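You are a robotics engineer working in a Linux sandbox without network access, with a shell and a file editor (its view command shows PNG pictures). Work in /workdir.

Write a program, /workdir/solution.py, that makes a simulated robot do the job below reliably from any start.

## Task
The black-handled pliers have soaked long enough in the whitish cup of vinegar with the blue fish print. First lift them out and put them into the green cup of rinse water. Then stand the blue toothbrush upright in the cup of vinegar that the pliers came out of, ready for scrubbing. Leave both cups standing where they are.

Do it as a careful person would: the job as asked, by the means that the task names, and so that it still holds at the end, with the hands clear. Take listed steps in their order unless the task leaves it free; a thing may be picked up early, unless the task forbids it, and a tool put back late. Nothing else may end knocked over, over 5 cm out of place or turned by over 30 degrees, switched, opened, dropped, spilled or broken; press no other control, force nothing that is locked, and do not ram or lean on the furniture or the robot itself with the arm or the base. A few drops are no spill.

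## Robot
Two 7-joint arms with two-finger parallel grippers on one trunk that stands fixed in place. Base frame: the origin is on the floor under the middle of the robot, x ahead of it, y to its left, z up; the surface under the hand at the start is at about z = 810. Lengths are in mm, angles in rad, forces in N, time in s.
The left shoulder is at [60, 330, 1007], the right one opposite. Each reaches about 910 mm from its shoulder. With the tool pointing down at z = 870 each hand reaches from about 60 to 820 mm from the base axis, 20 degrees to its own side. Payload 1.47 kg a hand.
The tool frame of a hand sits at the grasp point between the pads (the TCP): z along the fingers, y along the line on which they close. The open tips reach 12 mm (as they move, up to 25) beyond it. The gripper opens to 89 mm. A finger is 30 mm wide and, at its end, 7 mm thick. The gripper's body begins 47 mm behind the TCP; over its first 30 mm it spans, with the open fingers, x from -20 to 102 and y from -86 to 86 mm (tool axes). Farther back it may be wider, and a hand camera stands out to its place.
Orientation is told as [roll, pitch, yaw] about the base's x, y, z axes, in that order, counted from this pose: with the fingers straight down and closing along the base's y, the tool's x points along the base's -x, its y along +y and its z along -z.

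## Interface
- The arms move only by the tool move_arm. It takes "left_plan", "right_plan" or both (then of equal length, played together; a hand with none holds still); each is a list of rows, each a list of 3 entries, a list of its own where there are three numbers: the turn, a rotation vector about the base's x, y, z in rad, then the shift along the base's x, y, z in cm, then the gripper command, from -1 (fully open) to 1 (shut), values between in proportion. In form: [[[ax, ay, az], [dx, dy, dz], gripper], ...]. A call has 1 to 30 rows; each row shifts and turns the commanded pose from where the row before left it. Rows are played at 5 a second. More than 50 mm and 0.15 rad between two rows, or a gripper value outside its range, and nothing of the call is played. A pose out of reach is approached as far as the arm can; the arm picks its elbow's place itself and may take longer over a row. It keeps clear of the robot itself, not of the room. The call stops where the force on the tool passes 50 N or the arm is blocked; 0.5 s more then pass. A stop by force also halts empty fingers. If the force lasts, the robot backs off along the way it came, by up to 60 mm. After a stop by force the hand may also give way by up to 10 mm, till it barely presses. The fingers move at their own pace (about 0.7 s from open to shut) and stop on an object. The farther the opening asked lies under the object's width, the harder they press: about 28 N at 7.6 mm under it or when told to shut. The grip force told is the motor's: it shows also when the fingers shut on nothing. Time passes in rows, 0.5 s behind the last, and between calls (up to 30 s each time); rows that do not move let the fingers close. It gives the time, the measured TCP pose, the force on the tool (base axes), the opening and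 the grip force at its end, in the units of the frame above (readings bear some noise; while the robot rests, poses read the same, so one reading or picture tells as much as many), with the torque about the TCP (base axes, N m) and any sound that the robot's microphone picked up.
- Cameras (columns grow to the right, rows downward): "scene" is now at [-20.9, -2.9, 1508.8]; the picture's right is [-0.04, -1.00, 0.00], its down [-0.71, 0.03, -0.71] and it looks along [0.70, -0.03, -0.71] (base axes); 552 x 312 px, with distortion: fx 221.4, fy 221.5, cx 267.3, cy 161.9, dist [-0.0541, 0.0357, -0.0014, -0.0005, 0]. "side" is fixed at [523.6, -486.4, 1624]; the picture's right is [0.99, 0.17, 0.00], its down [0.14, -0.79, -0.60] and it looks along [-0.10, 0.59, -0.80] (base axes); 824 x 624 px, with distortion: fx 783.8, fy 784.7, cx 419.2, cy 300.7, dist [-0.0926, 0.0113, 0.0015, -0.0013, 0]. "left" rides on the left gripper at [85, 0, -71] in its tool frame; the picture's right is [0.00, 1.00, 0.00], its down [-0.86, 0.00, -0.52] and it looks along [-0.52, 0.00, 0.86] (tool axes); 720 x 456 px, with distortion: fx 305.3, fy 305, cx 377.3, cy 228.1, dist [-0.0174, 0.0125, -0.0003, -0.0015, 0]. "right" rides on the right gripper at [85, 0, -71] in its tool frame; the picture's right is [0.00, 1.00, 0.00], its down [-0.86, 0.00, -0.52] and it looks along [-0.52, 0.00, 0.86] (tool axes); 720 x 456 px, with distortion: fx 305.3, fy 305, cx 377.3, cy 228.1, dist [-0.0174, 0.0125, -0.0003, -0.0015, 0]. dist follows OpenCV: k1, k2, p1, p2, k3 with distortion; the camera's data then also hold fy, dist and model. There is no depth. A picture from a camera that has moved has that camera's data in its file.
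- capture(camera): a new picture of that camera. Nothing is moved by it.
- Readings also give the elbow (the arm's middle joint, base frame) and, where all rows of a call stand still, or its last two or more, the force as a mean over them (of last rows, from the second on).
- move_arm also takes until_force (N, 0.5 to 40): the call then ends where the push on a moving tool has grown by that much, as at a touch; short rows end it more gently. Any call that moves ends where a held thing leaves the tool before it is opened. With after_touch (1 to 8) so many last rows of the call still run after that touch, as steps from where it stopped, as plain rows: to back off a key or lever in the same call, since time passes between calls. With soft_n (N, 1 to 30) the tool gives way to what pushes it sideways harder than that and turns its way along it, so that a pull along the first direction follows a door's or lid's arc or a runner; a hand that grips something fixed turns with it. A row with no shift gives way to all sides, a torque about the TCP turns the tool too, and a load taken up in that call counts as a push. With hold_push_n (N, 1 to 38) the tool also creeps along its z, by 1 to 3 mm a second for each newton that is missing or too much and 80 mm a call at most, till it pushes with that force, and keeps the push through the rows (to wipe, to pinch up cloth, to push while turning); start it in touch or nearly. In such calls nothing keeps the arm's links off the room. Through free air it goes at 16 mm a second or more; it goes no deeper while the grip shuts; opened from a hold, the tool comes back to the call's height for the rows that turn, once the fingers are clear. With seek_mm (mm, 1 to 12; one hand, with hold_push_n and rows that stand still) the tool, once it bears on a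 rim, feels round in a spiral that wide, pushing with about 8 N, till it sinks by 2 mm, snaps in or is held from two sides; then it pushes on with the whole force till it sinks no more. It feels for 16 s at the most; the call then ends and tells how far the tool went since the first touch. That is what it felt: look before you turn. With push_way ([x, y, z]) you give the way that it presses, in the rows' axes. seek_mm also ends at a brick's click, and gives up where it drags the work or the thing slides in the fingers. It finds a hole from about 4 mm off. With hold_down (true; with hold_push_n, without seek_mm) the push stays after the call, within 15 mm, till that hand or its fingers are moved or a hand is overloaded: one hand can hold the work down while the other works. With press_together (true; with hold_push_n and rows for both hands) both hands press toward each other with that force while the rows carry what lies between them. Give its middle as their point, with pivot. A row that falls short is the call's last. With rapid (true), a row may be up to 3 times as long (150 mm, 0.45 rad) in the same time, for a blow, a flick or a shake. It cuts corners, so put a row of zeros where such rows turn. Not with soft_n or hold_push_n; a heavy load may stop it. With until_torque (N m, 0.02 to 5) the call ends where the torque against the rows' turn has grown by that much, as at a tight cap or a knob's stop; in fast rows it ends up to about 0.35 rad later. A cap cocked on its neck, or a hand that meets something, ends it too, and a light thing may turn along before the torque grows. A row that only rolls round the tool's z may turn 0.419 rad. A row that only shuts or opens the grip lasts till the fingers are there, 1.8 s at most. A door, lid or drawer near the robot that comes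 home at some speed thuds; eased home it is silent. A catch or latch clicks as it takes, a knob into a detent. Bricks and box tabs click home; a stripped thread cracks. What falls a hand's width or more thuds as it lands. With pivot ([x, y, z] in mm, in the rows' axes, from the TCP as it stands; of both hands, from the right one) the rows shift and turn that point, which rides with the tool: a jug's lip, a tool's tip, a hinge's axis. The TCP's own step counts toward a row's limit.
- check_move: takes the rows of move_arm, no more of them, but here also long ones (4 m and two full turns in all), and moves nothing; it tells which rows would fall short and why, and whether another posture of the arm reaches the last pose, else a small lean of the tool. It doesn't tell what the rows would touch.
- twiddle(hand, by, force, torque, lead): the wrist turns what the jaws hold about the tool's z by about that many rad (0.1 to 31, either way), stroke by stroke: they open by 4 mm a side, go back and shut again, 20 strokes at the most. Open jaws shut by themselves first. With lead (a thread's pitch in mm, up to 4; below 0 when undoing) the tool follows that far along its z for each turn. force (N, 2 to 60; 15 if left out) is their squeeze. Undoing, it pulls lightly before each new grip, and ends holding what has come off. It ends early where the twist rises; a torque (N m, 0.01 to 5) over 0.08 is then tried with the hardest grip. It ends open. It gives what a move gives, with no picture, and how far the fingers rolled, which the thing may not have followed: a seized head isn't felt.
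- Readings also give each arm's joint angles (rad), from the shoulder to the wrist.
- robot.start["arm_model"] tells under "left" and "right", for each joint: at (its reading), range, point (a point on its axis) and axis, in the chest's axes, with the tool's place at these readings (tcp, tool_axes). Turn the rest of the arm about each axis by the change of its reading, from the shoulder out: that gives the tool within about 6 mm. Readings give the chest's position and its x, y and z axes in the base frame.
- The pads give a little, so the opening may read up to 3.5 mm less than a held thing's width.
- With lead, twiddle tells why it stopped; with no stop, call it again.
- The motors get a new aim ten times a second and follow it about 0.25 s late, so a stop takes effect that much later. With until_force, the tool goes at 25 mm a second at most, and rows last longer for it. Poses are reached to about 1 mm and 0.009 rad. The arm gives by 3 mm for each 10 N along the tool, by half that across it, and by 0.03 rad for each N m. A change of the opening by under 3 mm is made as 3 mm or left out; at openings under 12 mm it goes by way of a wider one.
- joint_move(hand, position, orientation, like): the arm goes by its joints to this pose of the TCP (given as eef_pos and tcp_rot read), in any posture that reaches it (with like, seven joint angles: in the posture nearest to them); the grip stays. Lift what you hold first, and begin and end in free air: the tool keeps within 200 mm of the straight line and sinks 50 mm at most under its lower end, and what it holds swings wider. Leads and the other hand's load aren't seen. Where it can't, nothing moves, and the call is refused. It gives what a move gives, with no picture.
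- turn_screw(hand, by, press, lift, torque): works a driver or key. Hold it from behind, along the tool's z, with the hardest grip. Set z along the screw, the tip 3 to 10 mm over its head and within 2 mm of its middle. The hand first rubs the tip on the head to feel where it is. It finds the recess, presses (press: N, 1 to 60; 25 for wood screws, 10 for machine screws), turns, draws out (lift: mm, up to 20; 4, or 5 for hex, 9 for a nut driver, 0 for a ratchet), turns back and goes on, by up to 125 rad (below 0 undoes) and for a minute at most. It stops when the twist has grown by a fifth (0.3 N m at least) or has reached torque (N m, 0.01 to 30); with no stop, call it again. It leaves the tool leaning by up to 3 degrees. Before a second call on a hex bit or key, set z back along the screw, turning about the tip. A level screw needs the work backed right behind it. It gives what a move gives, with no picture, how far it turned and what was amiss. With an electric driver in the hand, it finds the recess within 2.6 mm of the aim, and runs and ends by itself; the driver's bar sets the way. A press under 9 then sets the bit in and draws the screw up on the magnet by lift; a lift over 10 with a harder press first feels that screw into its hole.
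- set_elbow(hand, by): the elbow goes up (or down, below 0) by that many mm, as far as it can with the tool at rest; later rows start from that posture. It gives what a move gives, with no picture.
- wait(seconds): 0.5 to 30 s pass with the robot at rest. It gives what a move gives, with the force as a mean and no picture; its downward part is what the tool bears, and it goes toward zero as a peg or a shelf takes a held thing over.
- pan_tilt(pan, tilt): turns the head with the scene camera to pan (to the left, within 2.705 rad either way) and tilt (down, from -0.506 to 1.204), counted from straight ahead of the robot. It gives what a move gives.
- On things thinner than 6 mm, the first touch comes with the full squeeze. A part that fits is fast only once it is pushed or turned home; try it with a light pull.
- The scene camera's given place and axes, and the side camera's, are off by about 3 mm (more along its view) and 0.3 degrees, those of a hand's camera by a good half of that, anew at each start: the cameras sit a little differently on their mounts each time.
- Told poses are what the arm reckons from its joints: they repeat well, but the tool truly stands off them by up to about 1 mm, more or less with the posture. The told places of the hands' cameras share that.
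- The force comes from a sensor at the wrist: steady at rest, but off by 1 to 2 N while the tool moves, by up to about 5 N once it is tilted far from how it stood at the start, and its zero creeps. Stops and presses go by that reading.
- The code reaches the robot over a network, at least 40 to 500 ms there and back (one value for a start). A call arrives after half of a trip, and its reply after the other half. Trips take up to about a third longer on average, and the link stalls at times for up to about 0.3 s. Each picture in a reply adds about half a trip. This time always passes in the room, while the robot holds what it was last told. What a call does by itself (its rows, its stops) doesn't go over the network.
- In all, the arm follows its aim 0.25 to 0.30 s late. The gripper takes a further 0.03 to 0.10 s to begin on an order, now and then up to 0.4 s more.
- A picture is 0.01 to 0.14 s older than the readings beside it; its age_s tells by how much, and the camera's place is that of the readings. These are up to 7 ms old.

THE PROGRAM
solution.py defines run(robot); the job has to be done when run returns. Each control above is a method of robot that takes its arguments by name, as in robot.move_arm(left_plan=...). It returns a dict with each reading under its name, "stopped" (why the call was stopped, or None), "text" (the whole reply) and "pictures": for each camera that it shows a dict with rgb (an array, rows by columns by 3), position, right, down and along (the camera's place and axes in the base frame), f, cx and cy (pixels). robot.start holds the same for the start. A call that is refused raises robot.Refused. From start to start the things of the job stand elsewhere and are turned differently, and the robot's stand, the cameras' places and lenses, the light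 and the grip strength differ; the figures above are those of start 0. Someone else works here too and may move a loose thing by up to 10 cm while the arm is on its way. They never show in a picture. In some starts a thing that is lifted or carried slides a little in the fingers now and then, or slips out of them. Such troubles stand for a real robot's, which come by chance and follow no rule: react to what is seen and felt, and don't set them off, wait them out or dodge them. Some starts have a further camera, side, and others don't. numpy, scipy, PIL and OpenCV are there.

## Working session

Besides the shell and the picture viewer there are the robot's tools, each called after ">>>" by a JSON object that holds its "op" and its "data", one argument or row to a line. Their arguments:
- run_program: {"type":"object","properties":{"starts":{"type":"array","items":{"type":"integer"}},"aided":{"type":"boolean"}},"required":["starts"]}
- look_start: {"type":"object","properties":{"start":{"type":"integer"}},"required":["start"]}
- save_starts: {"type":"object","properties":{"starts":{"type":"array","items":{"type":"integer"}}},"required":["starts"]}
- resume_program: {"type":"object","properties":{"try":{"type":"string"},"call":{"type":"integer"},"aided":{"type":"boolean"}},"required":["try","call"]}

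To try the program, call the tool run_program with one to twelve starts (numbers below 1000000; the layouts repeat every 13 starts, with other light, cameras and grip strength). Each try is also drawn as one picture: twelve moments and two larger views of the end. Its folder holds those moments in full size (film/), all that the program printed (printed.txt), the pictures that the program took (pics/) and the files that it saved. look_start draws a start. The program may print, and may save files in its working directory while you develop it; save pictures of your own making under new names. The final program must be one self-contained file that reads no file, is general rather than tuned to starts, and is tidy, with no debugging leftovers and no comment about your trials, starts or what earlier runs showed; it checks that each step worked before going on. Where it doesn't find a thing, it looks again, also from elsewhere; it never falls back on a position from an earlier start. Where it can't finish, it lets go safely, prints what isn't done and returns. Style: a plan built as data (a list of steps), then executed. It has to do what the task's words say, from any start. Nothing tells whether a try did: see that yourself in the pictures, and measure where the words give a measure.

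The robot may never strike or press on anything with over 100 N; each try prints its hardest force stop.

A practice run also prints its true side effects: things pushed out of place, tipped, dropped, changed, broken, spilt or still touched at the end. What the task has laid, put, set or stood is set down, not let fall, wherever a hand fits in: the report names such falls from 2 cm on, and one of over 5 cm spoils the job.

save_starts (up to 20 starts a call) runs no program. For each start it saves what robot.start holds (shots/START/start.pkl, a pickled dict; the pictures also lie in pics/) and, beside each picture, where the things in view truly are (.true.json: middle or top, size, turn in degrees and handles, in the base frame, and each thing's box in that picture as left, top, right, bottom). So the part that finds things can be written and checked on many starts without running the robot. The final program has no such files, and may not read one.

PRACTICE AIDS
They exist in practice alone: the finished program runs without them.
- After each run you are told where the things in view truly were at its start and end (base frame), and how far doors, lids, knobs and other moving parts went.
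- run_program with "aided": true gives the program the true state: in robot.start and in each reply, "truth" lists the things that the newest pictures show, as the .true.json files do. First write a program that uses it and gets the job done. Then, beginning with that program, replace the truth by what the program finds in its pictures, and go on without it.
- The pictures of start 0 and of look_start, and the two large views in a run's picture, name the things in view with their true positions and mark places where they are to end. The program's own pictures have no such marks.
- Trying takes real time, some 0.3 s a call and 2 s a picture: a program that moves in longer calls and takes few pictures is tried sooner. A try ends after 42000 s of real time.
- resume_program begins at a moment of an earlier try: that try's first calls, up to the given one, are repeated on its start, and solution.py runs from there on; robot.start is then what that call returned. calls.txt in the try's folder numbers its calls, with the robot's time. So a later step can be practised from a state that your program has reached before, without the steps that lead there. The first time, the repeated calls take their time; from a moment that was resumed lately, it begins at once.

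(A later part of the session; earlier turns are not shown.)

View /workdir/dev/ends.png

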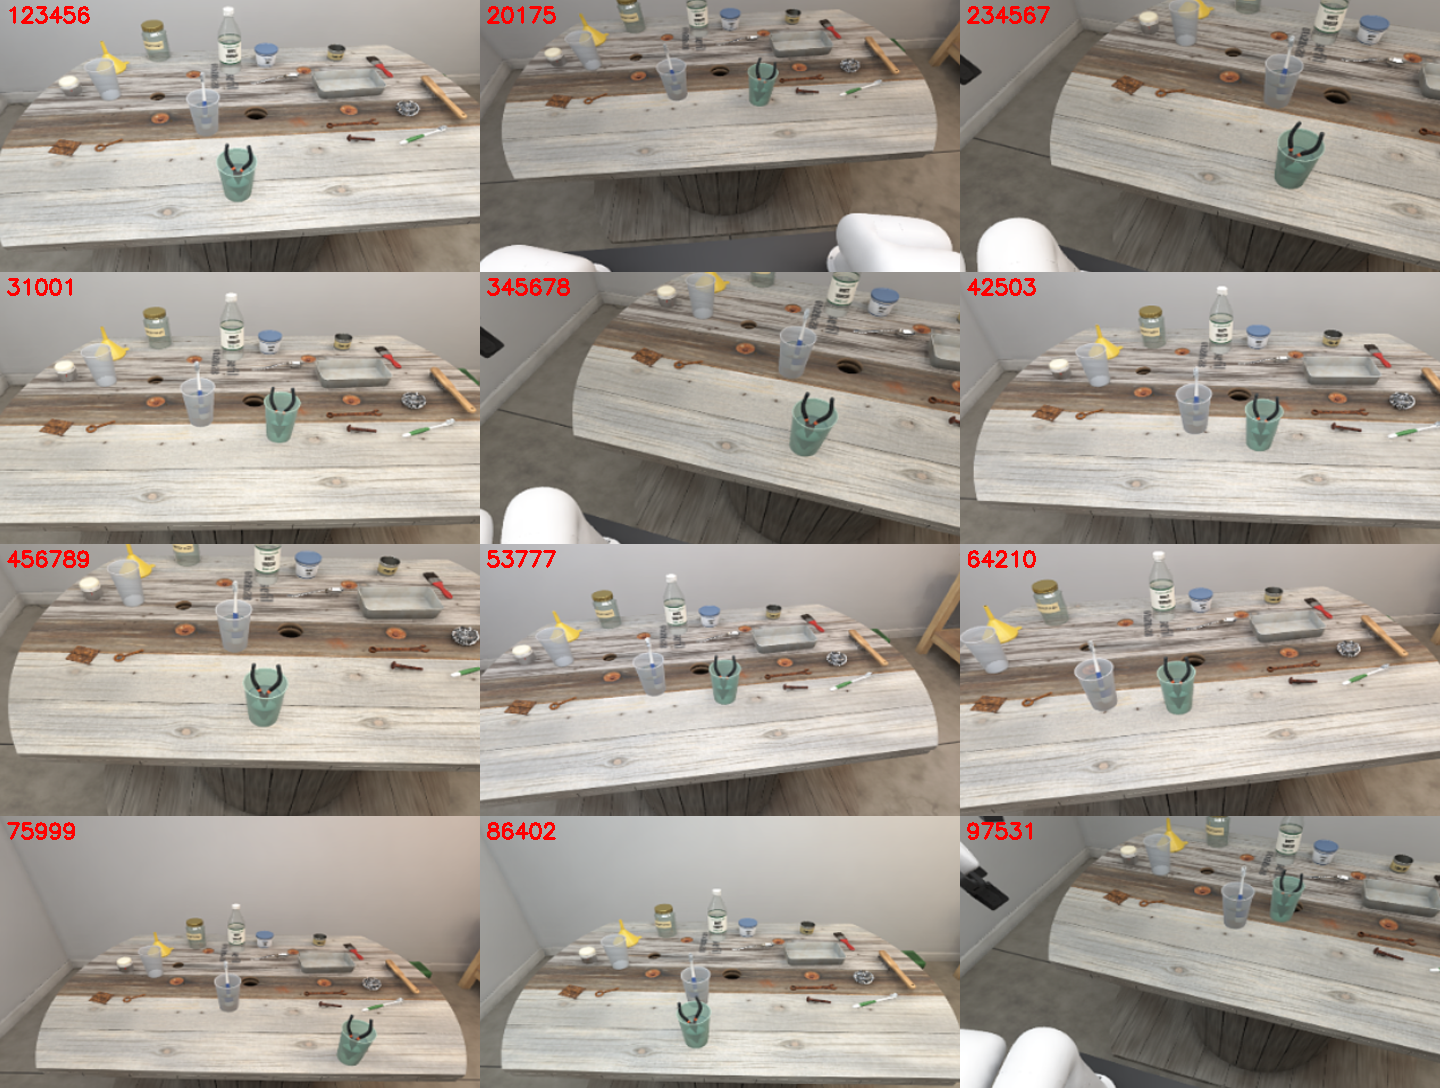

